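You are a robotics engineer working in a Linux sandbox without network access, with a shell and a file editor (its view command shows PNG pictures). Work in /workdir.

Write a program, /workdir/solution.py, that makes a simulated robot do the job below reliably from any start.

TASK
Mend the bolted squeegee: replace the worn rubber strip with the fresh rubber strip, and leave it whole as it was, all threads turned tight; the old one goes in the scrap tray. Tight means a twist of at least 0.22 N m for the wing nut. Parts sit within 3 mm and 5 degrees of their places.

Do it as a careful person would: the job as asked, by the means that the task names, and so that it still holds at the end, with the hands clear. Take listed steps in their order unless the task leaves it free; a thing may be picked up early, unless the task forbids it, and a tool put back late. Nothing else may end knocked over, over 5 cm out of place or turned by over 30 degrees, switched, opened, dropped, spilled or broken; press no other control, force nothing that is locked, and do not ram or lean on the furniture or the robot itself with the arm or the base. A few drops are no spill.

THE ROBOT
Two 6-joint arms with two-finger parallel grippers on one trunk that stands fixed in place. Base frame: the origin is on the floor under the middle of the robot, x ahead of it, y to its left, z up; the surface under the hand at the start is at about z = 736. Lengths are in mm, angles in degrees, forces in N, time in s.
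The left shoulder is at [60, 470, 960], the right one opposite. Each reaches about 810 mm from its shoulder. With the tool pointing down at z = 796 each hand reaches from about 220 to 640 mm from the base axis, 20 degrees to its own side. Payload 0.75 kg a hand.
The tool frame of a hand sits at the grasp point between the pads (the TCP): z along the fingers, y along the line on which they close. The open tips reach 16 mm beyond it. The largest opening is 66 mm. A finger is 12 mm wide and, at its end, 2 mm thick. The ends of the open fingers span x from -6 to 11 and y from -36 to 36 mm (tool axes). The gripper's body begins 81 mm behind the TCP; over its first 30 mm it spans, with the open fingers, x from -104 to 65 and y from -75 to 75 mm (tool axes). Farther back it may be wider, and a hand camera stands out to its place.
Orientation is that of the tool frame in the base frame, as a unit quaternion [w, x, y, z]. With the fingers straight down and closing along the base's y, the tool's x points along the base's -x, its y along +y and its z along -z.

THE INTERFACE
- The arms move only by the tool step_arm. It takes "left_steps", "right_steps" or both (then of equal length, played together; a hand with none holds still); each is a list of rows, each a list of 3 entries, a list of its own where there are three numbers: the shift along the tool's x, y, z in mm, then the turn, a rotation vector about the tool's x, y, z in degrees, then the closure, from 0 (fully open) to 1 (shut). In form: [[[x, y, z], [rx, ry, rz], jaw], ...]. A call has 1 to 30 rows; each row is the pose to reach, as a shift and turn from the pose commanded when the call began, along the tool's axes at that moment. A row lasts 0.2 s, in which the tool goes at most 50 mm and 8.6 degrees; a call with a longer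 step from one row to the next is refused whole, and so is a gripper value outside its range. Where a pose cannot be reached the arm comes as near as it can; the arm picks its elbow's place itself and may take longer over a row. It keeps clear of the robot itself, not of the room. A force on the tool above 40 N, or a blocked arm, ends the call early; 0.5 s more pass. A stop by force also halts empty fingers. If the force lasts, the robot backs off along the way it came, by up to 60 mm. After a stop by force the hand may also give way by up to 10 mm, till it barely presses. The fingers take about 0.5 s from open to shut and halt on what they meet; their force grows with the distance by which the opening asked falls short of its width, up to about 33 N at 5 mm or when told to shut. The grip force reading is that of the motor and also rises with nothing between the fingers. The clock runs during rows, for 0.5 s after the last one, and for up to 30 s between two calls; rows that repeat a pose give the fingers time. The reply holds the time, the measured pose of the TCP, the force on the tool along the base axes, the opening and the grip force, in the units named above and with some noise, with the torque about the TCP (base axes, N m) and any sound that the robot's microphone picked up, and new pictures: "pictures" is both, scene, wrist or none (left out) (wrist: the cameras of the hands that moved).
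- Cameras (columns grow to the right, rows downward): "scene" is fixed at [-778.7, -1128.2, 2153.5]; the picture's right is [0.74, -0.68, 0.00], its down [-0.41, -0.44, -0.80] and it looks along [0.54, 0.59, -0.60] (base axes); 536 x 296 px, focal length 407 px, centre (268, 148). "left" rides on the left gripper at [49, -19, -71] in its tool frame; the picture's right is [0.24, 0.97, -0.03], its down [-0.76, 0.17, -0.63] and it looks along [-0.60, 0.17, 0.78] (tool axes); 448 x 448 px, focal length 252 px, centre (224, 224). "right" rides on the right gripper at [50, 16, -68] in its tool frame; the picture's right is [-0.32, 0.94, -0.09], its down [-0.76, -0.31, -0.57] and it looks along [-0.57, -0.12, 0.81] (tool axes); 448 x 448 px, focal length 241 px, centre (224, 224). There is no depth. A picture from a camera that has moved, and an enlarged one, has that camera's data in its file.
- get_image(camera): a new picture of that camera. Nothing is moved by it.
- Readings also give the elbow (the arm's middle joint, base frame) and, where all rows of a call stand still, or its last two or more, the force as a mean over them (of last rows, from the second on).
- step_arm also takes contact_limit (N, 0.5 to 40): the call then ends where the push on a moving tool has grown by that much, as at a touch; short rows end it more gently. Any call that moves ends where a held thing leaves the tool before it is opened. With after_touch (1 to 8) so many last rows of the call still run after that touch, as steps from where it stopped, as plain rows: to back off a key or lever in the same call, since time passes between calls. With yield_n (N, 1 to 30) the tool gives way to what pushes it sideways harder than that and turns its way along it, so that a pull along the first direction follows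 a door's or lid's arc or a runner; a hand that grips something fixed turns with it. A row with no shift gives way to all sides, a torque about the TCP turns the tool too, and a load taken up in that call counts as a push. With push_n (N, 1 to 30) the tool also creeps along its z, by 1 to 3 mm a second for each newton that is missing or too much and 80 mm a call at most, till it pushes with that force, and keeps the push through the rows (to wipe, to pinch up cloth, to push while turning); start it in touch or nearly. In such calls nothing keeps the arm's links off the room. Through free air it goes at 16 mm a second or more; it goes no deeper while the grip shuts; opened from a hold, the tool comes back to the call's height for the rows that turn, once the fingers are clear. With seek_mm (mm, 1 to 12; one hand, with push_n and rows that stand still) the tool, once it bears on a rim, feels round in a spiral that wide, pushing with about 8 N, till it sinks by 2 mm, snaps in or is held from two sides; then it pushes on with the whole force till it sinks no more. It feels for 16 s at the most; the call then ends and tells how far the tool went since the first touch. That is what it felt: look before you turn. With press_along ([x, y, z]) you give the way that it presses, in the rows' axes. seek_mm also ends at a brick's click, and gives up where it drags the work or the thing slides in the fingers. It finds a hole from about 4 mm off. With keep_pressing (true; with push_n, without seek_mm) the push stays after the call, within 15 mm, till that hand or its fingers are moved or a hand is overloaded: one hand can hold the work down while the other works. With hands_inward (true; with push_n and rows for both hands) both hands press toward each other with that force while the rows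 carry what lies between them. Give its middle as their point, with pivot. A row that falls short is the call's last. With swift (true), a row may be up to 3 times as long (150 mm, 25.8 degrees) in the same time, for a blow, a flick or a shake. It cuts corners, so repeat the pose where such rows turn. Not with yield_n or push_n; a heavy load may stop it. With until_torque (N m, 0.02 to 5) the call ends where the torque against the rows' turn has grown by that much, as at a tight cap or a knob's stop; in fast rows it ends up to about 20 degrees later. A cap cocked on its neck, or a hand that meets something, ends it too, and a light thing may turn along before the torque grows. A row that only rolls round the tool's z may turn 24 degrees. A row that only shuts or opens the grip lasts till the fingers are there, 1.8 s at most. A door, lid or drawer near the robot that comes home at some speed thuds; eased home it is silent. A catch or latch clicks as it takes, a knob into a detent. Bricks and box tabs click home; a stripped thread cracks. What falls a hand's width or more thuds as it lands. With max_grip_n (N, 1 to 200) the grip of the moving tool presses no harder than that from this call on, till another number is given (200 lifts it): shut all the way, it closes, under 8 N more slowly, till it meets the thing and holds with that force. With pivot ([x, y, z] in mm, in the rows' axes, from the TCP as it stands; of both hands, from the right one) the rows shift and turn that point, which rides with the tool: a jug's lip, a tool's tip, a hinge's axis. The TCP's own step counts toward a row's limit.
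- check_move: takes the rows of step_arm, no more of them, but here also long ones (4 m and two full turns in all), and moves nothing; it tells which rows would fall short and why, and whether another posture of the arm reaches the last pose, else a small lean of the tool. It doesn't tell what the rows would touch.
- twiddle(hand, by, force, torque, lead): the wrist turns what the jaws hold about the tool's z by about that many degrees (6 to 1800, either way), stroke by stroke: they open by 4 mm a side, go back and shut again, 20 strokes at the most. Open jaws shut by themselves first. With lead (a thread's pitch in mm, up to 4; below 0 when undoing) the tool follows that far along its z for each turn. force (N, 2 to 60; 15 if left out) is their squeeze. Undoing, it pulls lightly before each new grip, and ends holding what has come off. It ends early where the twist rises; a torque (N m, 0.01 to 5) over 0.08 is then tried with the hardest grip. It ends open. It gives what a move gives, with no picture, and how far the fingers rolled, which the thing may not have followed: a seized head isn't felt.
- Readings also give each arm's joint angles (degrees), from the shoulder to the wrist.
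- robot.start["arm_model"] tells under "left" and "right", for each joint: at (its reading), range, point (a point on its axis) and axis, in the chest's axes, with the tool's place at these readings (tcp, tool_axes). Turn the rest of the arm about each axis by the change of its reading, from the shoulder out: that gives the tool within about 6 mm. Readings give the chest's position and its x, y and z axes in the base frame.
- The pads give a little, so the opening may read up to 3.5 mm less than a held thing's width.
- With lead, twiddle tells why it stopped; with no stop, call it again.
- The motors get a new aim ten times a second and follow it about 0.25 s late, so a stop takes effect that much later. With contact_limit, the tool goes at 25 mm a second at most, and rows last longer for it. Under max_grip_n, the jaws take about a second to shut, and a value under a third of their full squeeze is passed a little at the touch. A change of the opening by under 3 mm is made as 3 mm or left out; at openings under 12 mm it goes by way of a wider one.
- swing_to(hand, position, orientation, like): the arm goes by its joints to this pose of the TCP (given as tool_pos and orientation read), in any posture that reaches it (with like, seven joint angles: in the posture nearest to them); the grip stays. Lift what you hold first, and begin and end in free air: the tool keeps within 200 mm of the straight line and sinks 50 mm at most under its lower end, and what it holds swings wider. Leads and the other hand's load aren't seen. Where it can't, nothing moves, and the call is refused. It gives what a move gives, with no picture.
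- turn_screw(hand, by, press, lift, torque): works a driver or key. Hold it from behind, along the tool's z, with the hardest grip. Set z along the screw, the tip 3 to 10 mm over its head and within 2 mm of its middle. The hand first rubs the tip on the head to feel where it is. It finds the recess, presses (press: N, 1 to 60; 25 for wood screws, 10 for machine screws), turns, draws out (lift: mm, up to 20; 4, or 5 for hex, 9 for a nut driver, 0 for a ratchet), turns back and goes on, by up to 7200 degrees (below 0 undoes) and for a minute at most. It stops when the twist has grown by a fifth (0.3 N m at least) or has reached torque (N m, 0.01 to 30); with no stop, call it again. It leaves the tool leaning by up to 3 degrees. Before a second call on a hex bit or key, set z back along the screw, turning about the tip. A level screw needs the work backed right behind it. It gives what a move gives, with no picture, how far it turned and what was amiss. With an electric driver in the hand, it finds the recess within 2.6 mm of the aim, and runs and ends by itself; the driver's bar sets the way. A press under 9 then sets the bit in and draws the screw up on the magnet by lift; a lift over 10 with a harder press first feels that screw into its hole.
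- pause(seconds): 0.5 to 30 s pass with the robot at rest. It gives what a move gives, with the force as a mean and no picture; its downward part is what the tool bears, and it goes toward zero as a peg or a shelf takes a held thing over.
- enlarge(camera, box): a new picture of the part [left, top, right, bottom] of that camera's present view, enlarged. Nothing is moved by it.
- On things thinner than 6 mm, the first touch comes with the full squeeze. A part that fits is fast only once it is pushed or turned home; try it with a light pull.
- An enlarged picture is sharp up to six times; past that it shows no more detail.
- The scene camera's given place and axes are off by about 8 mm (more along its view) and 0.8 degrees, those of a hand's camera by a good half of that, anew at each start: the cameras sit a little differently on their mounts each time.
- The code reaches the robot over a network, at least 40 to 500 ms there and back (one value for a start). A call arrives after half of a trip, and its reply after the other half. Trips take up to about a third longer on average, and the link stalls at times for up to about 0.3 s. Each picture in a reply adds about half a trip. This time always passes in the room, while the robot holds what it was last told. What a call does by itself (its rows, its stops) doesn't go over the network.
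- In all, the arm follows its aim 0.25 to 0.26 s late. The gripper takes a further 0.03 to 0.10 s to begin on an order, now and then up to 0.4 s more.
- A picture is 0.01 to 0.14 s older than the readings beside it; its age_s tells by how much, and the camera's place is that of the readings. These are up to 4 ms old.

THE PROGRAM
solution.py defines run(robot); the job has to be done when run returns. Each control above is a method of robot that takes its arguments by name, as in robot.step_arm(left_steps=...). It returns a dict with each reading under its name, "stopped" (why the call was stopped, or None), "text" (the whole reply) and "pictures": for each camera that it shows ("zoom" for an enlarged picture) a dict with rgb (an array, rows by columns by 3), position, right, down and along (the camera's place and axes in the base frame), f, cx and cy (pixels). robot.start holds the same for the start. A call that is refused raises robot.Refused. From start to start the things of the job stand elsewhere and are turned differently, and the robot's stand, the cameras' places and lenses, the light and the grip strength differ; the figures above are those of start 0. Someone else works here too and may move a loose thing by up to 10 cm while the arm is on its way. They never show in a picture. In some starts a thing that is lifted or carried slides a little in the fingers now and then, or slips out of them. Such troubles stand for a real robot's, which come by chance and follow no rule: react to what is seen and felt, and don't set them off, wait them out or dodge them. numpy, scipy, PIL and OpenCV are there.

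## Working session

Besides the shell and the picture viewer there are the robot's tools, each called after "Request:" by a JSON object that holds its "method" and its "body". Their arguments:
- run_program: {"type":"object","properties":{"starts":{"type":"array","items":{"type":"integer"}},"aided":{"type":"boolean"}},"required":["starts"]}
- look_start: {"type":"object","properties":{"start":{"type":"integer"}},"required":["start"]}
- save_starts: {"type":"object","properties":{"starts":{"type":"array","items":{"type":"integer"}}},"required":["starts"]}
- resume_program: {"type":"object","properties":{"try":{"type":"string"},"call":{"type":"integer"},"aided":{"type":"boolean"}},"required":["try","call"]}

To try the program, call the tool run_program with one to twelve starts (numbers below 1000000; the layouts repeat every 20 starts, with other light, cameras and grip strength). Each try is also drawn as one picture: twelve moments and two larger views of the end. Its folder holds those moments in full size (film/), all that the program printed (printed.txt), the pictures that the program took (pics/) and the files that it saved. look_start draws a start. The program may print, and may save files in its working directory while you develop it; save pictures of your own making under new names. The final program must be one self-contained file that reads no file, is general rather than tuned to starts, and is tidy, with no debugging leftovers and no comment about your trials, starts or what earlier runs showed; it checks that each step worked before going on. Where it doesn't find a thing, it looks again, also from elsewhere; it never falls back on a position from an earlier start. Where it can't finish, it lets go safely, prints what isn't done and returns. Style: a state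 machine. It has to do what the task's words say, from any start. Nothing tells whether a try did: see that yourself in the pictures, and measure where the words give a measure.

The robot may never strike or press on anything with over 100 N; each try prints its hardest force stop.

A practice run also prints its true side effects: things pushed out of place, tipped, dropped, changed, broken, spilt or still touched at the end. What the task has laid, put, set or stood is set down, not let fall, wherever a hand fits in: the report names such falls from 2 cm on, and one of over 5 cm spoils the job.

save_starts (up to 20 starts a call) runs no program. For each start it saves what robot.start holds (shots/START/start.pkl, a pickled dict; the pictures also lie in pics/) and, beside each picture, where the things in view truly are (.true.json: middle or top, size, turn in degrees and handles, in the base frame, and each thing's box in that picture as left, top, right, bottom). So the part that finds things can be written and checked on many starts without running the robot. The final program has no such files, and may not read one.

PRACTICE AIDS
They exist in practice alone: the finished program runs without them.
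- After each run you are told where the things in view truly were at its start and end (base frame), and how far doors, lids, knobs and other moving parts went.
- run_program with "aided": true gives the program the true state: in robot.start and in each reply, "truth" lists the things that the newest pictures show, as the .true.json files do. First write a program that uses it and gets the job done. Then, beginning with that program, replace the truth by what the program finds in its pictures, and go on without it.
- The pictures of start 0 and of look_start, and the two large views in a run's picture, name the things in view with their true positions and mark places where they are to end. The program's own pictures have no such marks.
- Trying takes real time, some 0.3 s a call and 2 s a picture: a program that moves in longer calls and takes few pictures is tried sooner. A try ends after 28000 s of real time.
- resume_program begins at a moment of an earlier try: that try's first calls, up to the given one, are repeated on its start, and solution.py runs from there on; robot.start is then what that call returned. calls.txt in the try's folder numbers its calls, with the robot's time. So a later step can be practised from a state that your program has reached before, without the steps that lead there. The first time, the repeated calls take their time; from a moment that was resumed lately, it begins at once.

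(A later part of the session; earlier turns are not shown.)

```bash
cd /workdir && cat src/2_vision.py src/3_arm.py
```

```text
# ------------------------------------------------------------------ vision

def tint(rgb):
    """Colour on log scales, so that differences do not depend on the light."""
    r, g, b = np.moveaxis(np.log(np.asarray(rgb, np.float32) + 12), -1, 0)
    return np.stack([r - g, (r + g) / 2 - b, (r + g + b) / 6], -1)


TINTS = tint(COLOURS)


def camera_pose(picture):
    axes = np.array([picture["right"], picture["down"], picture["along"]]).T
    return frame(picture["position"], rotvec(axes))


def cast(bodies, rays):
    """Depth and stuff that rays from the origin meet among bodies, given as (solids, pose)."""
    depth, stuff = np.full(len(rays), 1e6), np.full(len(rays), TABLE)
    for solids, pose in bodies:
        eye, local = inv(pose)[:3, 3], rays @ pose[:3, :3]
        for solid in solids:
            at = solid.hit(eye, local)
            nearer = at < depth
            depth[nearer], stuff[nearer] = at[nearer], solid.stuff
    return depth, stuff


class View:
    """A picture, the pose of its camera, and the fingers that stand in it."""

    def __init__(self, picture, eye, fingers=()):
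        self.rgb = picture["rgb"].astype(np.float32)
        self.tint = tint(self.rgb)
        self.focal, self.centre = picture["f"], np.array([picture["cx"], picture["cy"]]) - .5
        self.size = np.array(self.rgb.shape[1::-1])
        self.eye, self.fingers = eye, list(fingers)

    def pixel(self, points):
        return points[..., :2] / np.maximum(points[..., 2:], 1e-3) * self.focal + self.centre

    def ray(self, pixels):
        return unit(np.c_[(pixels - self.centre) / self.focal, np.ones(len(pixels))])

    def shows(self, pixels):
        return (pixels > 3).all(-1) & (pixels < self.size - 4).all(-1)

    def edges(self, solids, pose, others, margin):
        """The visible outline: its points, pixels and normals, and the stuff inside and outside."""
        bodies = [(shape, inv(self.eye) @ place) for shape, place in [(solids, pose), *others, *self.fingers]]
        seen = bodies[0][1]
        outlines = [(*solid.outline(inv(seen)[:3, 3], 4 / self.focal), solid.stuff) for solid in solids if solid.traced]
        rows = np.vstack([np.c_[points, normals, np.full(len(points), stuff)] for points, normals, stuff in outlines])
        rows = rows[self.shows(self.pixel(apply(seen, rows[:, :3])))]
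        points, own = apply(seen, rows[:, :3]), rows[:, 6].astype(int)
        pixels, normals = self.pixel(points), unit((rows[:, 3:6] @ seen[:3, :3].T)[:, :2])
        probes = np.vstack([pixels + step * normals for step in (-.3, 1, margin, -margin)])
        depth, stuff = (found.reshape(4, -1) for found in cast(bodies, self.ray(probes)))
        ok = (stuff[0] == own) & (depth[0] > norm(points, axis=1) - 4) & (stuff[1] != own) & (stuff != BLIND).all(0)
        return rows[ok, :3], pixels[ok], normals[ok], own[ok], stuff[1, ok]

    @staticmethod
    def slopes(image, pixels, normals, steps, blur):
        """How the image changes along each normal."""
        line = pixels[:, None] + normals[:, None] * steps[:, None]
        aside = normals[:, None, ::-1] * [1.3, -1.3]
        cuts = [cv2.remap(image, (line + side * aside).astype(np.float32), None, cv2.INTER_LINEAR,
                          borderMode=cv2.BORDER_REPLICATE) for side in (-1, 0, 1)]
        return gaussian_filter1d(np.mean(cuts, axis=0), blur, axis=1, order=1)

    def match(self, pixels, normals, inner, outer, reach):
        """Where the expected change of colour lies along each normal, and how clear it is."""
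        blur = max(.8, reach / 5)
        steps = np.arange(-reach - int(2 * blur) - 2, reach + int(2 * blur) + 3)
        change = TINTS[outer] - TINTS[inner]
        change[inner == HOLE], change[outer == HOLE] = (0, 0, .3), (0, 0, -.3)
        slope = self.slopes(self.tint, pixels, normals, steps, blur) * 2.5 * np.hypot(blur, .8)
        agreed = np.maximum((slope * unit(change)[:, None]).sum(2), 0)
        score = agreed ** 2 / (norm(slope, axis=2) + 1e-6) / norm(change, axis=1)[:, None]
        best = np.argmax(np.sqrt(score) * np.exp(-.5 * (steps / reach) ** 2) * (abs(steps) <= reach), axis=1)
        each = np.arange(len(pixels))
        weight = np.clip(score[each, best] / .3, 0, 1) * (abs(steps[best]) < reach)
        if reach <= 4:
            score = norm(self.slopes(self.rgb, pixels, normals, steps, .8), axis=2)
            best = np.argmax(score * (abs(steps - steps[best, None]) <= 1), axis=1)
        best = best.clip(1, len(steps) - 2)
        before, peak, after = (score[each, best + k] for k in (-1, 0, 1))
        fine = np.clip((before - after) / np.minimum(2 * (before - 2 * peak + after), -1e-9), -.7, .7)
        return pixels + normals * (steps[best] + fine)[:, None], weight

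    def search(self, solids, pose, others, span, cell):
        """Likely poses of a shape that lies as in the given pose, but shifted up to span and turned."""
        def grid(half):
            steps = np.arange(-int(half / cell), int(half / cell) + 1) * cell
            return np.stack([*np.meshgrid(steps, steps), np.zeros((len(steps),) * 2)], -1)

        points = np.vstack([apply(pose, solid.points) for solid in solids])
        middle = (points.min(0) + points.max(0)) / 2
        plane = grid(norm((points - middle)[:, :2], axis=1).max() + 4 * cell)
        rays = unit(plane.reshape(-1, 3) - (0, 0, 3000))
        stuff = cast([(solids, frame(-middle - (0, 0, 3000)) @ pose)], rays)[1].reshape(plane.shape[:2])
        mask = cv2.dilate(np.float32(stuff != TABLE), np.ones((7, 7))) * (stuff != BLIND)
        pattern = (TINTS[stuff] - TINTS[stuff][mask > 0].mean(0)) * mask[..., None]

        plane = grid(span + plane.max()) + middle
        seen = apply(inv(self.eye), plane)
        pixels = self.pixel(seen)
        known = cast([(shape, inv(self.eye) @ place) for shape, place in self.fingers + others], unit(seen.reshape(-1, 3)))[1]
        shown = self.shows(pixels) & (known <= REST).reshape(plane.shape[:2])
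        allowed = self.shows(pixels) & (norm(plane - middle, axis=2) < span)
        if shown.sum() < mask.sum() / 2:
            return []
        top = cv2.remap(cv2.GaussianBlur(self.tint, (0, 0), 1), pixels.astype(np.float32), None, cv2.INTER_LINEAR)
        top = (top - np.median(top[shown], axis=0)) * shown[..., None]
        layers = np.dstack([top, (top ** 2).sum(2)])

        found = []
        for angle in range(0, 360, 10):
            turn = cv2.getRotationMatrix2D(((len(mask) - 1) / 2,) * 2, -angle, 1)
            kernel, window = (cv2.warpAffine(image, turn, mask.shape) for image in (pattern, mask))
            common = sum(cv2.filter2D(top[..., k], -1, kernel[..., k]) for k in range(3))
            sums = cv2.filter2D(layers, -1, window)
            score = 2 * common / (sums[..., 3] - (sums[..., :3] ** 2).sum(2) / window.sum() + (kernel ** 2).sum())
            for peak in np.argwhere((score == cv2.dilate(score, np.ones((9, 9)))) & (score > .25) & allowed):
                found.append((score[tuple(peak)], plane[tuple(peak)], angle))
        kept = []
        for _, place, angle in sorted(found, key=lambda peak: -peak[0]):
            if len(kept) < 6 and all(norm(place - p) > 6 * cell or abs(wrap(angle - a)) > 25 for p, a in kept):
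                kept.append((place, angle))
        return [frame(place, (0, 0, angle)) @ frame(-middle) @ pose for place, angle in kept]


def fit(views, solids, guess, spread, others=(), reaches=(16, 10, 6, 4, 3)):
    """Pose at which a shape's outline lies on the pictures' edges, and the share of it that does.

    spread tells how far the guess may be off, along and about the shape's own axes.
    """
    pose, prior, share = guess, np.diag(np.array(spread, float) ** -2), 0.
    for reach in reaches:
        found = []
        for view in views:
            points, pixels, normals, inner, outer = view.edges(solids, pose, others, min(reach, 6))
            if len(points) >= 10:
                found.append((view, points, normals, *view.match(pixels, normals, inner, outer, reach)))
        if not found:
            return guess, 0.
        for tolerance in np.geomspace(reach * .6, max(.6, reach / 6), 5):
            drift = inv(guess) @ pose
            curve, pull, good = prior.copy(), -prior @ np.r_[drift[:3, 3], rotvec(drift)], []
            for view, points, normals, pixels, weight in found:
                seen = inv(view.eye) @ pose
                local = apply(seen, points)
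                miss = ((pixels - view.pixel(local)) * normals).sum(1)
                rate = np.c_[normals, -(normals * local[:, :2]).sum(1) / local[:, 2]] * view.focal / local[:, 2:] @ seen[:3, :3]
                rate = np.c_[rate, np.radians(np.cross(points, rate))]
                trust = weight / (1 + (miss / tolerance) ** 2) ** 2 / tolerance / 4
                curve += rate.T @ (rate * trust[:, None])
                pull += rate.T @ (trust * miss)
                good.append((weight > .3) & (abs(miss) < 1.2))
            step = np.linalg.solve(curve, pull)
            pose, share = pose @ frame(step[:3], step[3:]), np.concatenate(good + [np.zeros(6)]).mean()
    return pose, share


def best_fit(views, solids, guesses, *settings):
    return max((fit(views, solids, guess, *settings) for guess in guesses), key=lambda found: found[1], default=(None, 0.))


# -------------------------------------------------------------------- arms

JOINTS = [0, 1, 3, 4, 5, 6]                             # the moving joints among the seven readings
STIFFNESS = np.array([4.6, 4.6, 4., 2.4, 2.4, .22])     # N m for each degree that a joint trails
OPEN, TIPS = 66., 16.                                   # widest opening; fingertips beyond the TCP


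class Arm:
    """One arm with its camera. It aims beyond each goal by what friction holds back."""

    def __init__(self, robot, side):
        self.robot, self.side = robot, side
        model, chest = robot.start["arm_model"][side], np.array(robot.start["chest position"])
        self.home, self.limits = np.array(model["at"])[JOINTS], np.array(model["range"])[JOINTS]
        self.points, self.axes = np.array(model["point"])[JOINTS] + chest, unit(np.array(model["axis"])[JOINTS])
        self.tool_at_home = frame(model["tcp"] + chest, rotvec(np.transpose(model["tool_axes"])))
        self.camera = inv(self.tool_at_home) @ camera_pose(robot.start["pictures"][side])
        self.wrist_place = apply(inv(self.tool_at_home), self.points[4])
        self.offsets = np.zeros(6)
        self.opening = OPEN
        self.note(robot.start)
        self.rest()

    def forward(self, angles):
        """The tool's pose at these joint angles, and how it changes with each."""
        pose, axes, points = np.eye(4), [], []
        for axis, point, turn in zip(self.axes, self.points, rot(self.axes * (angles - self.home)[:, None])):
            axes.append(pose[:3, :3] @ axis)
            points.append(apply(pose, point))
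            pose = pose @ np.vstack([np.c_[turn, point - turn @ point], [0, 0, 0, 1]])
        pose = pose @ self.tool_at_home
        return pose, np.hstack([np.radians(np.cross(axes, pose[:3, 3] - points)), axes]).T

    def solve(self, goal, angles):
        """Joint readings, near the given ones, at which the tool truly stands at the goal."""
        for _ in range(60):
            pose, rates = self.forward(angles + self.offsets)
            miss = error(pose, goal)
            if abs(miss).max() < 1e-3:
                return angles
            step = np.linalg.solve(rates.T @ rates + 1e-3 * np.eye(6), rates.T @ miss)
            angles = angles + step * min(1, 15 / abs(step).max())
        raise Setback(f"the {self.side} hand cannot reach its goal")

    def path(self, goal, step):
        """Joint angles along the straight way to the goal; the wrist rolls the way its range allows."""
        shift = goal[:3, 3] - self.pose[:3, 3]
        normal = np.cross(self.pose[:3, 2], goal[:3, 2])
        lean = unit(normal) * np.degrees(np.arctan2(norm(normal), self.pose[:3, 2] @ goal[:3, 2]))
        shares = np.linspace(0, 1, int(max(norm(shift) / step, norm(lean) / 6)) + 2)[1:]
        path = [self.angles]
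        for share in shares:
            pose = frame(turn=lean * share) @ self.pose
            pose[:3, 3] = self.pose[:3, 3] + shift * share
            path.append(self.solve(pose, path[-1]))
        path = np.array(path)
        path[1:, 5] += shares * (wrap(path[-1, 5] - heading(inv(pose) @ goal)) - path[-1, 5])
        return path

    def wrist(self, goal):
        """The last joint's angle at the goal. It falls as the tool rolls about its z."""
        return self.path(goal, 100)[-1, 5]

    def note(self, reply):
        def read(name):
            return np.array(reply[f"{self.side}_{name}"], float)

        tool = frame(read("tool_pos"), Rotation.from_quat(np.roll(read("orientation"), -1)).as_rotvec(degrees=True))
        angles = read("joint angles")[JOINTS]
        pose, rates = self.forward(angles)
        self.angles = angles + np.linalg.solve(rates.T @ rates + .3 * np.eye(6), rates.T @ error(pose, tool))
        self.gap, self.twist = float(read("finger_gap")), -float(read("wrist_torque") @ tool[:3, 2])
        self.correct(self.offsets)

    def correct(self, offsets):
        """Takes the joints to stand this far from their readings."""
        self.offsets = offsets
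        self.pose, self.rates = self.forward(self.angles + offsets)

    def lead(self, angles, way):
        """How far the command has to run ahead of joints that move up (1) or down (-1), or rest (0)."""
        stretch = norm(self.forward(angles)[0][:2, 3] - self.points[0, :2]) / 1000 - .24
        rising = np.array([.12, .2 - 1.8 * stretch, .15, .12, .2, .2])
        falling = np.array([-.12, -1.3 - 5.5 * stretch, -.75, -.12, -.2, -.2])
        return (rising + falling) / 2 + way * (rising - falling) / 2

    def rest(self):
        """Commands the arm to where it stands, so that the commanded pose is known again."""
        angles = np.clip(self.angles + self.lead(self.angles, 0), *(self.limits + (1, -1)).T)
        pose = self.forward(angles)[0]
        try:
            self.note(self.robot.swing_to(
                hand=self.side, position=pose[:3, 3].tolist(), like=np.insert(angles, 2, 0).tolist(),
                orientation=np.roll(Rotation.from_matrix(pose[:3, :3]).as_quat(), 1).tolist()))
            self.command = pose
        except self.robot.Refused:
            self.command = self.forward(self.angles)[0]

    def play(self, rows, **options):
        """One call, of rows given as (pose relative to the commanded one, opening)."""
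        steps = [[pose[:3, 3].round(4).tolist(), rotvec(pose).round(4).tolist(), 1 - opening / OPEN] for pose, opening in rows]
        reply = self.robot.step_arm(**{f"{self.side}_steps": steps}, **options)
        self.note(reply)
        self.command, self.opening = self.command @ rows[-1][0], rows[-1][1]
        trouble = reply["stopped"] or next((f"{key}: {reply[key]}" for key in reply if "out of reach" in key), None)
        if trouble:
            self.rest()
            raise Setback(trouble)

    def aim(self, commands):
        """Commands these joint angles one after the other."""
        poses = [self.command]
        for angles in commands:
            last = poses[-1]
            change = inv(last) @ self.forward(angles)[0]
            count = int(max(norm(change[:3, 3]) / 48, norm(rotvec(change)) / 8.3)) + 1
            poses += [last @ frame(change[:3, 3] * k / count, rotvec(change) * k / count) for k in range(1, count + 1)]
        for first in range(1, len(poses), 20):
            self.play([(inv(self.command) @ pose, self.opening) for pose in poses[first:first + 20]])

    def move(self, goal, step=25.):
        path = self.path(goal, step)
        ways = np.clip(np.diff(path, axis=0) * (len(path) - 1) / .15, -1, 1)
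        commands = [angles + self.lead(angles, way) for angles, way in zip(path[1:], ways)]
        self.aim(commands + commands[-1:])

    def rise(self, height, step=10.):
        self.move(up(height) @ self.pose, step)

    def settle(self, goal, across=.4, height=1., lean=1., yaw=.5):
        """Nudges the fewest joints that will do until the tool is this near the goal."""
        allowed = np.array([across, across, height, lean, lean, yaw])
        boost = np.zeros(6)
        for _ in range(10):
            miss, rates = error(self.pose, goal) / allowed, self.rates / allowed[:, None]
            if max(norm(miss[:2]), *abs(miss[2:])) < 1:
                return
            steps = [np.linalg.lstsq(rates * used, miss, rcond=None)[0] * used for used in product((0, 1), repeat=6)][1:]
            step = min(steps, key=lambda s: norm(miss - rates @ s) ** 2 + norm(.09 * rates[:, s != 0]) ** 2)
            way, wanted = np.sign(step), self.angles + step
            command = wanted + self.lead(self.angles, way) + boost
            self.aim([command + way * .3, command - way * [.12, .25, .25, .15, .2, .2]])
            boost += .5 * abs(way) * np.clip(wanted - self.angles, -.4, .4)

    def grip(self, opening, force=200):
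        self.play([(np.eye(4), min(opening, OPEN))] * 3, max_grip_n=force)

    def roll(self, angle, step=23.5):
        parts = int(abs(angle) / 179.99) + 1
        for _ in range(parts):
            angles = np.linspace(0, angle / parts, int(abs(angle) / parts / step) + 2)[1:]
            self.play([(spin(a), self.opening) for a in angles])

    def press(self, force):
        """Bears straight down with about this force."""
        give = np.degrees(self.rates[2]) * -force / 1000 / STIFFNESS * [0, 1, 1, 0, 0, 0]
        self.aim([self.angles + self.lead(self.angles, np.sign(give)) + give] * 2)

    def wound_up(self):
        """The twist about the tool's z, as told by how far the wrist trails its command."""
        angles = self.solve(self.command, self.angles - self.offsets) + self.offsets
        return (self.angles - angles)[5] * STIFFNESS[5]

    def look(self):
        picture = self.robot.get_image(camera=self.side)["pictures"][self.side]
        return View(picture, self.pose @ self.camera, [(finger_shape(self.gap), self.pose)])

    def zoom(self, view, point, half):
        centre = np.clip(view.pixel(apply(inv(view.eye), point)), half, view.size - half).astype(int)
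        reply = self.robot.enlarge(camera=self.side, box=np.r_[centre - half, centre + half].tolist())
        return View(reply["pictures"]["zoom"], view.eye, view.fingers)

    def find_camera(self):
        """Measures where the camera sits on the hand, from the open fingers' outline."""
        view, shape, spread = self.look(), finger_shape(OPEN, FINGER), (3, 3, 3, .3, .3, .3)
        view.fingers = []
        guesses = [self.pose @ frame((x, y, 0)) for x in (-6, 0, 6) for y in (-5, 5)]
        pose = best_fit([view], shape, guesses, spread, (), (25, 14, 8, 4, 3))[0]
        pose[:3, :3] = self.pose[:3, :3]
        views = [view] + [self.zoom(view, apply(pose, (2, y, 4)), 56) for y in (-36, 36)]
        pose, share = fit(views, shape, pose, spread, (), (12, 6, 4, 3))
        if share > .5:
            self.camera = inv(pose) @ view.eye
        return share > .5
```

```bash
cd /workdir && cat src/4_scene.py
```

```text
# ------------------------------------------------------------------- scene

TABLE_HEIGHT = 736.                      # until it has been measured
CRUISE = 115.                            # height of a travelling TCP over the table
FAR = (15, 15, 12, 2, 2, 6)              # spreads of a guess: from a search,
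NEAR = (3, 3, 2, .5, .5, 3)              # from an earlier look,
HELD = (2, 2, 2, 3, 3, 3)                # and of a thing in the fingers


class Thing:
    """Something that lies free, or rides on a carrier: another thing or a hand."""

    def __init__(self, name, shape, sure=.6):
        self.name, self.shape, self.sure = name, shape, sure
        self.carrier = self.local = None

    @property
    def pose(self):
        return self.local if self.carrier is None else self.carrier.pose @ self.local

    @property
    def known(self):
        return self.local is not None and getattr(self.carrier, "known", True)

    def put(self, pose):
        self.local = pose if self.carrier is None else inv(self.carrier.pose) @ pose

    def attach(self, carrier):
        pose = self.pose
        self.carrier = carrier
        self.put(pose)


class Part(Thing):
    """A part of the squeegee: where it sits, where the fingertips take it, and how wide it is there."""

    def __init__(self, name, shape, seat, hold, yaw, width, sure=.6):
        super().__init__(name, shape, sure)
        self.seat, self.hold, self.yaw, self.width = np.array(seat, float), np.array(hold, float), yaw, width
        self.tight, self.thread = False, 0.


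class Scene:
    """Where the things are, as far as the cameras have shown it."""

    def __init__(self):
        self.scale, self.table = 1., TABLE_HEIGHT
        self.handle = Thing("squeegee", handle_shape())
        self.board = Thing("parts board", board_shape(), .5)
        self.tray = Thing("scrap tray", tray_shape(), .5)
        self.worn = Part("worn strip", strip_shape(WORN), (0, 0, STRIP_SEAT), (-12, 0, 2.5), 90, 48)
        self.fresh = Part("fresh strip", strip_shape(FRESH, 3.7), (0, 0, STRIP_SEAT), (-12, 0, 2.5), 90, 48)
        self.bar = Part("clamp bar", bar_shape(), (0, 0, BAR_SEAT), (0, 0, 2.2), 90, 24, .45)
        self.nuts = [Part("wing nut", nut_shape(), (0, y, NUT_SEAT), (0, 0, 6), 0, WING_SPAN, .45) for y in STUDS]
        self.parts = [self.worn, self.fresh, self.bar, *self.nuts]
        self.things = [self.handle, self.board, self.tray, *self.parts]
        self.room = nut_room()
        for part in (self.worn, self.bar, *self.nuts):
            part.carrier, part.local = self.handle, frame(part.seat)

    def resize(self, factor):
        self.scale *= factor
        self.room = moved(self.room, scale=factor)
        for thing in (self.handle, self.board, *self.parts):
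            thing.shape = moved(thing.shape, scale=factor)
        for part in self.parts:
            part.seat, part.hold, part.width = part.seat * factor, part.hold * factor, part.width * factor
            if part.carrier is self.handle:
                part.local[:3, 3] *= factor

    def bend(self, strip, droop):
        strip.shape = moved(strip_shape(strip.shape[0].stuff, droop), scale=self.scale)

    def looks(self, thing):
        return self.room if thing in self.nuts else thing.shape

    def whole(self, thing):
        """The thing's shape together with all that rides on it."""
        return thing.shape + [solid for part in self.parts if part.carrier is thing
                              for solid in moved(self.looks(part), part.local)]

    def others(self, thing):
        return [(self.looks(other), other.pose) for other in self.things
                if other.known and thing not in (other, other.carrier)]

    def locate(self, thing, view, guesses, spread, reaches=(16, 10, 6, 4, 3), doubt=0.):
        """Updates the thing's pose if the view shows it near one of the guesses."""
        pose, share = best_fit([view], self.whole(thing), guesses, spread, self.others(thing), reaches)
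        if share >= thing.sure + doubt:
            thing.put(pose)
        return share >= thing.sure + doubt

    def track(self, thing, view):
        """Finds the thing about where it was."""
        if isinstance(thing.carrier, Arm):
            return self.locate(thing, view, [thing.pose], HELD, (10, 6, 4, 3))
        if thing.carrier is self.handle and not self.track(self.handle, view):
            return False
        if thing in self.nuts:
            return self.track_nut(thing, view)
        return thing.carrier is self.handle or self.locate(thing, view, [level(thing.pose)], NEAR)

    def track_nut(self, nut, view):
        guesses = [level(nut.pose) @ spin(angle) for angle in range(0, 180, 20)]
        if not self.locate(nut, view, guesses, (1.5, 1.5, 1.5, .5, .5, 12), (9, 6, 4, 3)):
            return False
        if nut.carrier is self.handle:
            aside = frame((*(nut.local[:2, 3] - nut.seat[:2]), 0))
            self.handle.local, nut.local = self.handle.local @ aside, inv(aside) @ nut.local
        return True

    def search(self, thing, view, place, span):
        """Finds the thing anywhere within span of a place."""
        height = self.table + (REST_TOP / 2 if thing in self.parts else 0)
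        guesses = view.search(self.whole(thing), frame((*place, height)), self.others(thing), span, 4)
        return self.locate(thing, view, guesses, FAR, (14, 9, 6, 4, 3), .12)


def calibrate(arm, sights):
    """Joint offsets and a size factor that make all sights of each standing thing agree, and what is left over.

    A sight is (thing, joint readings, the thing's pose in the camera).
    """
    things = list(dict.fromkeys(thing for thing, _, _ in sights))

    def pose_of(thing, unknowns):
        x, y, z, yaw = unknowns[7:].reshape(-1, 4)[things.index(thing)]
        return level(thing.pose) @ frame((x, y, z), (0, 0, yaw))

    def misses(unknowns):
        found = []
        for thing, angles, seen in sights:
            seen = frame(seen[:3, 3] * (1 + unknowns[6] / 100), rotvec(seen))
            miss = error(arm.forward(angles + unknowns[:6])[0] @ arm.camera @ seen, pose_of(thing, unknowns))
            found.append(miss / (.5, .5, .5, .3, .3, .25))
        return np.r_[unknowns[:7] / (.3, .5, .7, 1, 1.2, 3, 8), np.ravel(found)]

    result = least_squares(misses, np.zeros(7 + 4 * len(things)), loss="soft_l1")
    return result.x[:6], 1 + result.x[6] / 100, {thing: pose_of(thing, result.x) for thing in things}, result.fun[7:].std()
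```

```bash
cd /workdir && cat src/5_job.py
```

```text
# --------------------------------------------------------------------- job

REACH = 575.          # farthest that a hand works from its shoulder, pointing down
HOLD_DOWN = 14.       # N that keep the squeegee from turning with a tight nut
TIGHT = .5            # N m as read; the wrist's friction is part of that
SETBACKS = 25


class Job:
    """The state machine. Each state is a method that does one step, checks it and returns the next state."""

    def __init__(self, robot):
        self.left, self.right = Arm(robot, "left"), Arm(robot, "right")
        self.scene = Scene()
        self.part = None
        self.surveyed = False

    # ---- looking and moving

    def observe(self, thing, arm=None):
        view = (arm or self.left).look()
        if not self.scene.track(thing, view):
            raise Setback(f"the {thing.name} is not where it was")
        return view

    def travel(self, arm, goal):
        """Goes up, across and down to the goal."""
        cruise = self.scene.table + CRUISE
        if norm(error(arm.pose, goal)[:2]) > 12:
            if arm.pose[2, 3] < cruise - 15:
                arm.rise(cruise - arm.pose[2, 3], 15)
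            if goal[2, 3] < cruise - 15:
                arm.move(up(cruise - goal[2, 3]) @ goal)
        arm.move(goal, 25 if goal[2, 3] > cruise - 15 else 12)

    @staticmethod
    def in_reach(arm, pose):
        """The pose, shifted level as far as the arm needs to reach it."""
        out = apply(pose, arm.wrist_place) - arm.points[1]
        distance = np.clip(norm(out[:2]), 230, np.sqrt(REACH ** 2 - out[2] ** 2))
        return frame((*(unit(out[:2]) * distance - out[:2]), 0)) @ pose

    def find(self, thing, arm):
        """Looks for a thing from one place after another, first where it was last."""
        scene, side = self.scene, np.sign(arm.points[0, 1])
        places = [(x, side * y) for x in (400, 280, 520) for y in (180, 440, -20)]
        if thing.known:
            places = [tuple(thing.pose[:2, 3] + shift) for shift in ((0, 0), (60, 60), (60, -60))] + places
        for yaw, place in product((0, -60 * side), places):
            self.travel(arm, self.in_reach(arm, over(up(scene.table), (*place, 240), yaw, 20)))
            if scene.search(thing, arm.look(), place, 280):
                return
        raise Setback(f"the {thing.name} is nowhere to be seen")

    def grasp(self, part):
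        """The tool's pose for taking a part that lies upright."""
        return over(level(part.pose), part.hold + (0, 0, TIPS), part.yaw)

    @staticmethod
    def handier(arm, pose, wrist=0.):
        """The pose or its half turn, whichever brings the wrist nearer to the given angle."""
        return min((pose, pose @ spin(180)), key=lambda goal: abs(arm.wrist(goal) - wrist))

    def straddle(self, part, grasp, opening):
        """Brings the open left fingers round a part, looking on the way."""
        arm, relative = self.left, inv(level(part.pose)) @ grasp

        def goal():
            pose = level(part.pose) @ relative
            return pose @ spin(-heading(inv(grasp) @ pose)) if part in self.scene.nuts and part.carrier else pose

        arm.opening = min(opening, OPEN)
        self.travel(arm, up(30) @ goal())
        self.observe(part)
        arm.move(up(20) @ self.handier(arm, goal(), arm.angles[5]), 8)
        arm.move(self.handier(arm, goal(), arm.angles[5]), 6)
        self.observe(part)
        arm.settle(self.handier(arm, goal(), arm.angles[5]), across=.7, yaw=1.)

    def close(self, arm, width, force=200):
        arm.grip(0, force)
        if not -6 < arm.gap - width < 2:
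            raise Setback(f"the fingers shut on {arm.gap:.0f} mm, not on {width:.0f} mm")

    def let_go(self, arm, carrier):
        self.part.attach(carrier)
        arm.grip(arm.gap + 10)

    def tool_for(self, pose):
        """Where the tool stands when the held part has this pose."""
        return pose @ inv(self.part.local)

    # ---- turning nuts

    def face_nut(self, way):
        """Straddles the nut with room for a half turn: way is 1 to screw on, -1 to undo. Gives the wrist's angle."""
        arm, nut = self.left, self.part
        grasp = self.grasp(nut)
        grasp = self.handier(arm, grasp @ spin(heading(nut.local)), 90 * way)
        wrist = arm.wrist(grasp)
        wanted = way * np.clip(way * wrist, 25, 150)
        self.straddle(nut, grasp @ spin(wrist - wanted), nut.width + 12)
        return wanted

    def stroke(self, way, wrist):
        """Takes the nut by its wing tips and turns it to half a turn from the given wrist angle."""
        arm, nut = self.left, self.part
        grasp = self.grasp(nut)
        phase = heading(inv(arm.pose) @ grasp)
        arm.settle(grasp @ spin(-phase), across=1., height=1.8, lean=1.5, yaw=5.)
        lead_in = way * ((way * phase + 15) % 180 - 15)
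        if abs(lead_in) > 3:
            arm.roll(lead_in)
        self.close(arm, nut.width)
        arm.roll(arm.angles[5] - wrist + 180 * way)

    def swing_back(self, wrist):
        """Opens, turns back and gives the nut's height over its seat."""
        arm, nut = self.left, self.part
        arm.grip(nut.width + 12)
        arm.roll(arm.angles[5] - wrist)
        self.observe(nut)
        return nut.local[2, 3] - nut.seat[2]

    def bear_on_hub(self, way):
        """Takes the straddled nut by its hub, for a strong twist, and holds the squeegee down through it."""
        arm, nut = self.left, self.part
        grasp = self.handier(arm, self.grasp(nut) @ spin(90), 75 * way)
        arm.roll(arm.angles[5] - arm.wrist(grasp))
        arm.settle(grasp @ frame((-2, 0, -.5)), across=.8, lean=1.5, yaw=5.)
        self.close(arm, HUB_WIDTH * self.scene.scale)
        arm.press(HOLD_DOWN)

    # ---- states

    def survey(self):
        scene, arm = self.scene, self.left
        self.right.rise(max(0., scene.table + 240 - self.right.pose[2, 3]), 25)
        self.right.move(over(up(scene.table), (300, -430, 260)))
        self.find(scene.handle, arm)
        sights = []
        for place, yaw in (((10, 0, 150), 0), ((0, -60, 100), 0), ((0, -30, 100), -70), ((0, 60, 100), -70), ((0, 60, 100), 20)):
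            arm.move(self.in_reach(arm, over(level(scene.handle.pose), place, yaw)))
            if not sights and not arm.find_camera():
                raise Setback("the left fingers do not show clearly")
            sights.append(self.sight(scene.handle))
        self.find(scene.fresh, arm)
        for place, yaw in (((0, 0, 110), 0), ((-12, 40, 70), -80)):
            arm.move(self.handier(arm, self.in_reach(arm, over(level(scene.fresh.pose), place, yaw))))
            sights.append(self.sight(scene.fresh))
        offsets, factor, poses, left_over = calibrate(arm, sights)
        if left_over > 3:
            raise Setback("the views of the table do not agree")
        arm.correct(offsets)
        scene.resize(factor)
        for thing, pose in poses.items():
            thing.put(pose)
        scene.table = scene.handle.pose[2, 3]
        self.find(scene.board, arm)
        self.surveyed = True
        return self.choose

    def sight(self, thing):
        view = self.left.look()
        if not self.scene.locate(thing, view, [thing.pose], FAR, (30, 20, 12, 7, 4, 3)):
            raise Setback(f"the {thing.name} is not where it was")
        return thing, self.left.angles, inv(view.eye) @ thing.pose

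    def choose(self):
        """Picks the next step from where the parts are."""
        scene = self.scene
        for self.part in scene.parts:
            if self.part.carrier is self.right:
                return self.scrap
            if self.part.carrier is self.left:
                if self.part is scene.worn:
                    return self.hand_over
                return self.park if scene.worn.carrier is scene.handle else self.fit_on
        if scene.worn.carrier is scene.handle:
            self.part = next(part for part in (*scene.nuts, scene.bar, scene.worn) if part.carrier is scene.handle)
            return self.unscrew if self.part in scene.nuts else self.pick
        for self.part in scene.parts:
            if self.part.carrier is None:
                return self.pick
            if self.part in scene.nuts and not self.part.tight:
                return self.screw_on
        return self.finish

    def unscrew(self):
        scene, arm, nut = self.scene, self.left, self.part
        rise = PITCH * scene.scale / 2
        wrist = self.face_nut(-1)
        heights = [nut.local[2, 3] - nut.seat[2]]
        if heights[0] < 1.5:
            self.bear_on_hub(-1)
            arm.roll(-100, 12)
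            arm.press(0)
            heights = [self.swing_back(wrist)]
        while len(heights) < 30:
            self.stroke(-1, wrist)
            lags = rise * np.arange(len(heights)) - heights
            if len(heights) > 2 and heights[-1] > 4 and lags[-2:].mean() - np.median(lags[-8:-2]) > rise:
                break
            heights.append(self.swing_back(wrist))
        nut.thread = np.mean(heights[-2:])
        nut.put(frame(nut.pose[:3, 3] * (0, 0, 1) + arm.pose[:3, 3] * (1, 1, 0), (0, 0, heading(arm.pose))))
        nut.attach(arm)
        arm.rise(8, 2)
        view = self.observe(scene.handle)
        scene.track(nut, view)
        return self.park

    def pick(self):
        scene, arm, part = self.scene, self.left, self.part
        grasp = self.handier(arm, self.grasp(part))
        if part not in scene.nuts:
            grasp = grasp @ frame((8 if part is scene.worn else -4.5, 0, 0))
        self.straddle(part, grasp, part.width + 14)
        self.close(arm, part.width)
        part.attach(arm)
        self.observe(part)
        arm.rise(25, 3)
        if part in (scene.worn, scene.fresh):
            scene.bend(part, 3.7)
        self.observe(part)
        return self.choose

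    def park(self):
        scene, arm, part = self.scene, self.left, self.part
        spot = (-30, 0, REST_TOP) if part is scene.bar else (70, 1.15 * STUDS[scene.nuts.index(part)], BOARD_TOP)

        def goal():
            poses = [level(scene.board.pose) @ frame(np.multiply(spot, scene.scale), (0, 0, yaw)) for yaw in (0, 180)]
            return min((self.tool_for(pose) for pose in poses), key=lambda tool: abs(arm.wrist(tool)))

        self.travel(arm, up(80) @ goal())
        view = self.observe(scene.board)
        scene.track(part, view)
        arm.move(up(6) @ goal(), 12)
        arm.move(up(-1) @ goal(), 2)
        self.let_go(arm, None)
        arm.rise(30)
        self.observe(part)
        return self.choose

    def hand_over(self):
        scene, left, right, worn = self.scene, self.left, self.right, self.part
        self.find(scene.tray, right)
        right.find_camera()
        right.move(over(up(scene.table), (300, -330, 260)))
        place = (scene.handle.pose[0, 3], 0, scene.table + 190)
        offer = self.handier(left, frame(place, (90, 0, 0)))
        self.travel(left, frame((0, 120, 0)) @ over(np.eye(4), place, heading(left.pose) + 180))
        left.move(frame((0, 120, 0)) @ offer)
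        left.move(offer)
        scene.bend(worn, 0)
        self.observe(worn)
        taken_at = (inv(worn.local) @ (4.5, 0, 0, 1))[1]
        hold = frame((worn.hold[0], taken_at - 27 * np.sign(taken_at), 8 * scene.scale - TIPS), (0, 0, 90))
        hold = inv(worn.pose) @ self.handier(right, worn.pose @ hold) @ frame((-4.5, 0, 0))
        right.move(worn.pose @ hold @ up(-120))
        for distance in (70, 25):
            right.move(worn.pose @ hold @ up(-distance))
            if not scene.locate(worn, right.look(), [worn.pose], FAR, (30, 20, 12, 7, 4, 3)):
                raise Setback("the right hand does not see the worn strip")
        right.move(worn.pose @ hold @ up(-15), 8)
        right.move(worn.pose @ hold, 5)
        right.settle(worn.pose @ hold, 1.2, 1.2, 1.5, 1.5)
        self.close(right, worn.width)
        worn.attach(right)
        left.grip(OPEN)
        left.move(left.pose @ up(-120))
        left.move(over(up(scene.table), (330, 300, 220)))
        return self.scrap

    def scrap(self):
        scene, arm, worn = self.scene, self.right, self.part

        def goal():
            poses = [level(scene.tray.pose) @ spin(yaw) @ frame((-worn.hold[0], 0, 6)) for yaw in (0, 180)]
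            tools = [self.tool_for(pose @ frame(worn.hold * (2, 0, 0) + (0, 0, 9), (0, 180, 0))) for pose in poses]
            return min(tools, key=lambda tool: abs(arm.wrist(tool)))

        arm.move(up(170) @ goal())
        scene.bend(worn, -3.7)
        for height in (100, 45):
            arm.move(up(height) @ goal())
            view = self.observe(worn, arm)
            if not scene.locate(scene.tray, view, [level(scene.tray.pose)], (10, 10, 5, 2, 2, 4), (30, 20, 12, 7, 4, 3)):
                raise Setback("the scrap tray is not where it was")
        arm.move(up(30) @ goal(), 8)
        arm.move(goal(), 5)
        self.let_go(arm, scene.tray)
        arm.rise(60)
        arm.look()
        arm.move(over(up(scene.table), (300, -430, 260)))
        return self.choose

    def fit_on(self):
        scene, arm, part = self.scene, self.left, self.part
        nut = part in scene.nuts
        turn = 0.

        def goal(height, aside=0.):
            return self.tool_for(level(scene.handle.pose) @ frame((aside, part.seat[1], height), (0, 0, turn)))

        top = STUD_TOP * scene.scale
        if nut:
            turn = wrap(150 - arm.wrist(goal(top)))
        self.travel(arm, goal(top + 12, 0 if nut else -28))
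        for _ in range(2):
            view = self.observe(part)
            scene.track(scene.handle, view)
            arm.zoom(view, apply(scene.handle.pose, (0, part.seat[1], top)), 70)
            arm.move(goal(top + 5), 8)
            arm.settle(goal(top + 5), yaw=.3)
        bottom = part.seat[2] + part.thread
        arm.move(goal(bottom - .5), 1.5)
        arm.look()
        if (inv(scene.handle.pose) @ part.pose)[2, 3] > bottom + 2.5:
            raise Setback(f"the {part.name} does not go onto the studs")
        if nut:
            arm.press(5)
            arm.roll(290)
            arm.press(0)
        self.let_go(arm, scene.handle)
        if part is scene.fresh:
            scene.bend(part, 0)
        arm.rise(30)
        self.observe(part)
        return self.choose

    def screw_on(self):
        scene, arm, nut = self.scene, self.left, self.part
        fall = PITCH * scene.scale / 2
        wrist = self.face_nut(1)
        heights = [nut.local[2, 3] - nut.seat[2]]
        while np.median((heights - fall * np.arange(len(heights))[::-1])[-5:]) > 1.3:
            if len(heights) > 20:
                raise Setback("the wing nut does not run down its stud")
            self.stroke(1, wrist)
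            heights.append(self.swing_back(wrist))
        for _ in range(8):
            self.bear_on_hub(1)
            end, twist = max(arm.angles[5] - 160, -150), 0
            while arm.angles[5] > end and twist < TIGHT:
                arm.roll(18 if twist < .25 else 8)
                twist = (arm.twist + arm.wound_up()) / 2
            arm.press(0)
            height = self.swing_back(wrist)
            if twist >= TIGHT:
                nut.tight = True
                return self.choose
        raise Setback("the wing nut does not get tight")

    def finish(self):
        self.left.rise(120, 20)
        self.left.look()
        return None


def run(robot):
    job = Job(robot)
    state = job.survey
    while state:
        state = state()
```

```bash
cd /workdir && cat dev/harness.py dev/sub.py dev/ov.py dev/show.py
```

```text
import sys,pickle,time,traceback,os,types,io
sys.path.insert(0,'/workdir/dev')
from base import Log
import numpy as np, cv2
import main as M
from main import inv,rotvec,heading,level,error,apply
np.set_printoptions(precision=1,suppress=True,linewidth=220)
STATES='survey unscrew pick park hand_over scrap fit_on screw_on tighten finish recover draw_near stand_up start_nut inspect'.split()
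def overlay(view,solids,pose,others,k=2):
    im=cv2.resize(view.rgb.astype(np.uint8),None,fx=k,fy=k,interpolation=cv2.INTER_CUBIC)
    try:
        P,px,n,a,b=view.edges(solids,pose,others,3);seen,w=view.match(px,n,a,b,3);good=(w>.3)&(abs(((seen-px)*n).sum(1))<1.2)
        for p,g in zip(px,good): cv2.circle(im,tuple(np.round(((p+.5)*k-.5)*8).astype(int)),9,(0,255,255) if g else (255,0,0),-1,cv2.LINE_AA,3)
    except Exception: pass
    return im
class P(pickle.Pickler):
    def persistent_id(s,o): return 'robot' if isinstance(o,Log) else None
def go(robot,resume=None):
    real=sys.stdout;sys.stdout=open('out.txt','w',buffering=1);R=Log(robot);G={};os.makedirs('st',exist_ok=True);fits=open('fits.pkl','wb')
    def wrap(cls,name,after):
        f=getattr(cls,name)
        def g(*a,**k):
            n=R.n;r=f(*a,**k);after(r,n,*a,**k);return r
        g.__name__=name;setattr(cls,name,g)
    wrap(M.Arm,'move',lambda r,n,s,goal,*a,**k:print(R.n,s.side[0],'move',goal[:3,3],'err',error(s.pose,goal),'q5',round(s.angles[5])))
    wrap(M.Arm,'settle',lambda r,n,s,goal,*a,**k:R.n>n and print(R.n,s.side[0],'settle',R.n-n,error(s.pose,goal)))
    wrap(M.Arm,'grip',lambda r,n,s,o,*a,**k:print(R.n,s.side[0],'grip',round(o),s.gap))
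    wrap(M.Arm,'roll',lambda r,n,s,o,*a,**k:print(R.n,'roll',round(o),'q5',round(s.angles[5]),'tw %.2f %.2f'%(s.twist,s.wound_up()),s.pose[:3,3],s.gap))
    wrap(M.Arm,'press',lambda r,n,s,o,*a,**k:print(R.n,'press',o,s.pose[:3,3]))
    wrap(M.Arm,'find_camera',lambda r,n,s:print(R.n,'camera',r,s.camera[:3,3]))
    wrap(M,'calibrate',lambda r,n,*a:print('CAL',r[0],round(r[1],3),'left over',round(r[3],2)))
    def bf(r,n,views,solids,guesses,*a): G['fit']=(r,views,solids,guesses,a)
    wrap(M,'best_fit',bf)
    def loc(r,n,s,thing,view,*a,**k):
        (pose,share),views,solids,guesses,st=G['fit']
        if pose is None: print(R.n,'  SEE',thing.name,'no guess');return
        g=min(guesses,key=lambda g:np.abs(error(g,pose)).sum())
        print(R.n,'  SEE',thing.name,'%.2f'%share,'' if r else 'FAIL',pose[:3,3],'h %.1f'%heading(pose),'d',error(g,pose),('loc '+str(thing.local[:3,3])) if thing.carrier else '')
        pickle.dump((R.n,thing.name,cv2.imencode('.jpg',overlay(views[0],solids,pose,st[1])[...,::-1],[1,80])[1],share,pose,views[0].eye,guesses,st[0],st[2:],[[([(x.points.astype('f4'),x.stuff,x.traced) for x in so],T) for so,T in B] for B in([(solids,pose)],st[1],views[0].fingers)]),fits);fits.flush()
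    wrap(M.Scene,'locate',loc)
    get=R.get_image
    def gi(**k):
        o=get(**k)
        if 'truth' in o: print(R.n,'    true',' '.join('%s%s/%.0f/%s'%(x['name'][:2],[round(c) for c in x['centre']],x['yaw'],x.get('tilt')) for x in o['truth'] if x['name'][:2] in('wi','cl','fr','wo')))
        return o
    R.get_image=gi
    for name in STATES:
        if hasattr(M.Job,name):
            def mk(name,f):
                def g(s,*a):
                    print(R.n,'=== STATE',name,s.part and s.part.name)
                    with open(f'st/{R.n}.pkl','wb') as h: P(h).dump((s.__dict__,name))
                    try: return f(s,*a)
                    except M.Setback as e: print(R.n,'!!! SETBACK',name,e);real.write(f'SB {R.n} {name}: {str(e)[:70]}\n');raise
                g.__name__=name;return g
            setattr(M.Job,name,mk(name,getattr(M.Job,name)))
    if resume:
        u=pickle.Unpickler(open(resume,'rb'));u.persistent_load=lambda i:R;d,name=u.load();R.n=int(os.path.basename(resume)[:-4])
        M.Job.__init__=lambda s,r:s.__dict__.update(d);sv=M.Job.survey
        def first(s): M.Job.survey=sv;return getattr(s,name)
        M.Job.survey=first
    t=time.process_time()
    try: M.run(R)
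    except Exception: traceback.print_exc(file=sys.stdout);real.write("")
    print('END cpu',time.process_time()-t);real.write(os.popen('tail -n 2 out.txt | head -n 1').read()[-200:])
import glob
def sub(a,b,n=1):
    hits=[f for f in sorted(glob.glob('/workdir/src/*.py')) if a in open(f).read()]
    assert len(hits)==1,(hits,a)
    s=open(hits[0]).read();assert n==0 or s.count(a)==n,(s.count(a),a);open(hits[0],'w').write(s.replace(a,b))
def method(name,text,indent=4):
    import re
    pat=re.compile(r'^'+' '*indent+r'def '+name+r'\(.*?(?=^ {0,%d}[^\s]|\Z)'%indent,re.S|re.M)
    hits=[f for f in sorted(glob.glob('/workdir/src/*.py')) if pat.search(open(f).read())]
    assert len(hits)==1,(hits,name)
    s=open(hits[0]).read();assert len(pat.findall(s))==1,name
    old=pat.search(s).group(0);tail=old[len(old.rstrip('\n')):]
    open(hits[0],'w').write(pat.sub(lambda m:(text.strip('\n')+tail) if text.strip() else '',s))
import sys; sys.path.insert(0,'/workdir/dev')
from show import *
def fits(d):
    out=[]
    with open(d+'/fits.pkl','rb') as f:
        while True:
            try: out.append(pickle.load(f))
            except Exception: return out
if __name__=='__main__':
    ids=[]
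    for a in sys.argv[5:]: ids+=list(range(int(a.split('-')[0]),int(a.split('-')[-1])+1))
    F=[f for f in fits(rundir(sys.argv[1],sys.argv[2])) if f[0] in ids]
    mont([cv2.imdecode(f[2],1)[...,::-1] for f in F],int(sys.argv[3]),int(sys.argv[4]),['%d %s %.2f'%(f[0],f[1],f[3]) for f in F])
import sys; sys.path.insert(0,'/workdir/dev')
from base import *
import cv2,glob
def rundir(n,s): return glob.glob(f'/workdir/runs/{int(n):03d}_start{s}*')[0]
def pics(d):
    return [(i,c,p,l) for i,l in enumerate(load(d)) for c,p in l[2].get('pictures',{}).items()]
def mont(ims,cols=4,sz=400,labels=None,out='/workdir/pics/m.png'):
    rows=(len(ims)+cols-1)//cols;W=np.zeros((rows*sz,cols*sz,3),np.uint8)
    for i,im in enumerate(ims):
        k=sz/max(im.shape[:2]);im=cv2.resize(np.ascontiguousarray(im),None,fx=k,fy=k,interpolation=cv2.INTER_AREA if k<1 else cv2.INTER_CUBIC)[:sz,:sz]
        if im.ndim==2: im=np.dstack([im]*3)
        im=np.ascontiguousarray(im)
        if labels: cv2.putText(im,str(labels[i]),(3,14),0,.45,(255,0,255),1)
        W[i//cols*sz:i//cols*sz+im.shape[0],i%cols*sz:i%cols*sz+im.shape[1]]=im
    cv2.imwrite(out,W[...,::-1])
if __name__=='__main__':
    P=pics(rundir(sys.argv[1],sys.argv[2]))
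    if len(sys.argv)==3: print([(i,c[0]) for i,c,p,l in P])
    else:
        ids=[]
        for a in sys.argv[5:]:
            ids+=list(range(int(a.split('-')[0]),int(a.split('-')[-1])+1))
        S=[x for x in P if x[0] in ids]
        mont([x[2]['rgb'] for x in S],int(sys.argv[3]),int(sys.argv[4]),[f'{x[0]} {x[1]}' for x in S])
```

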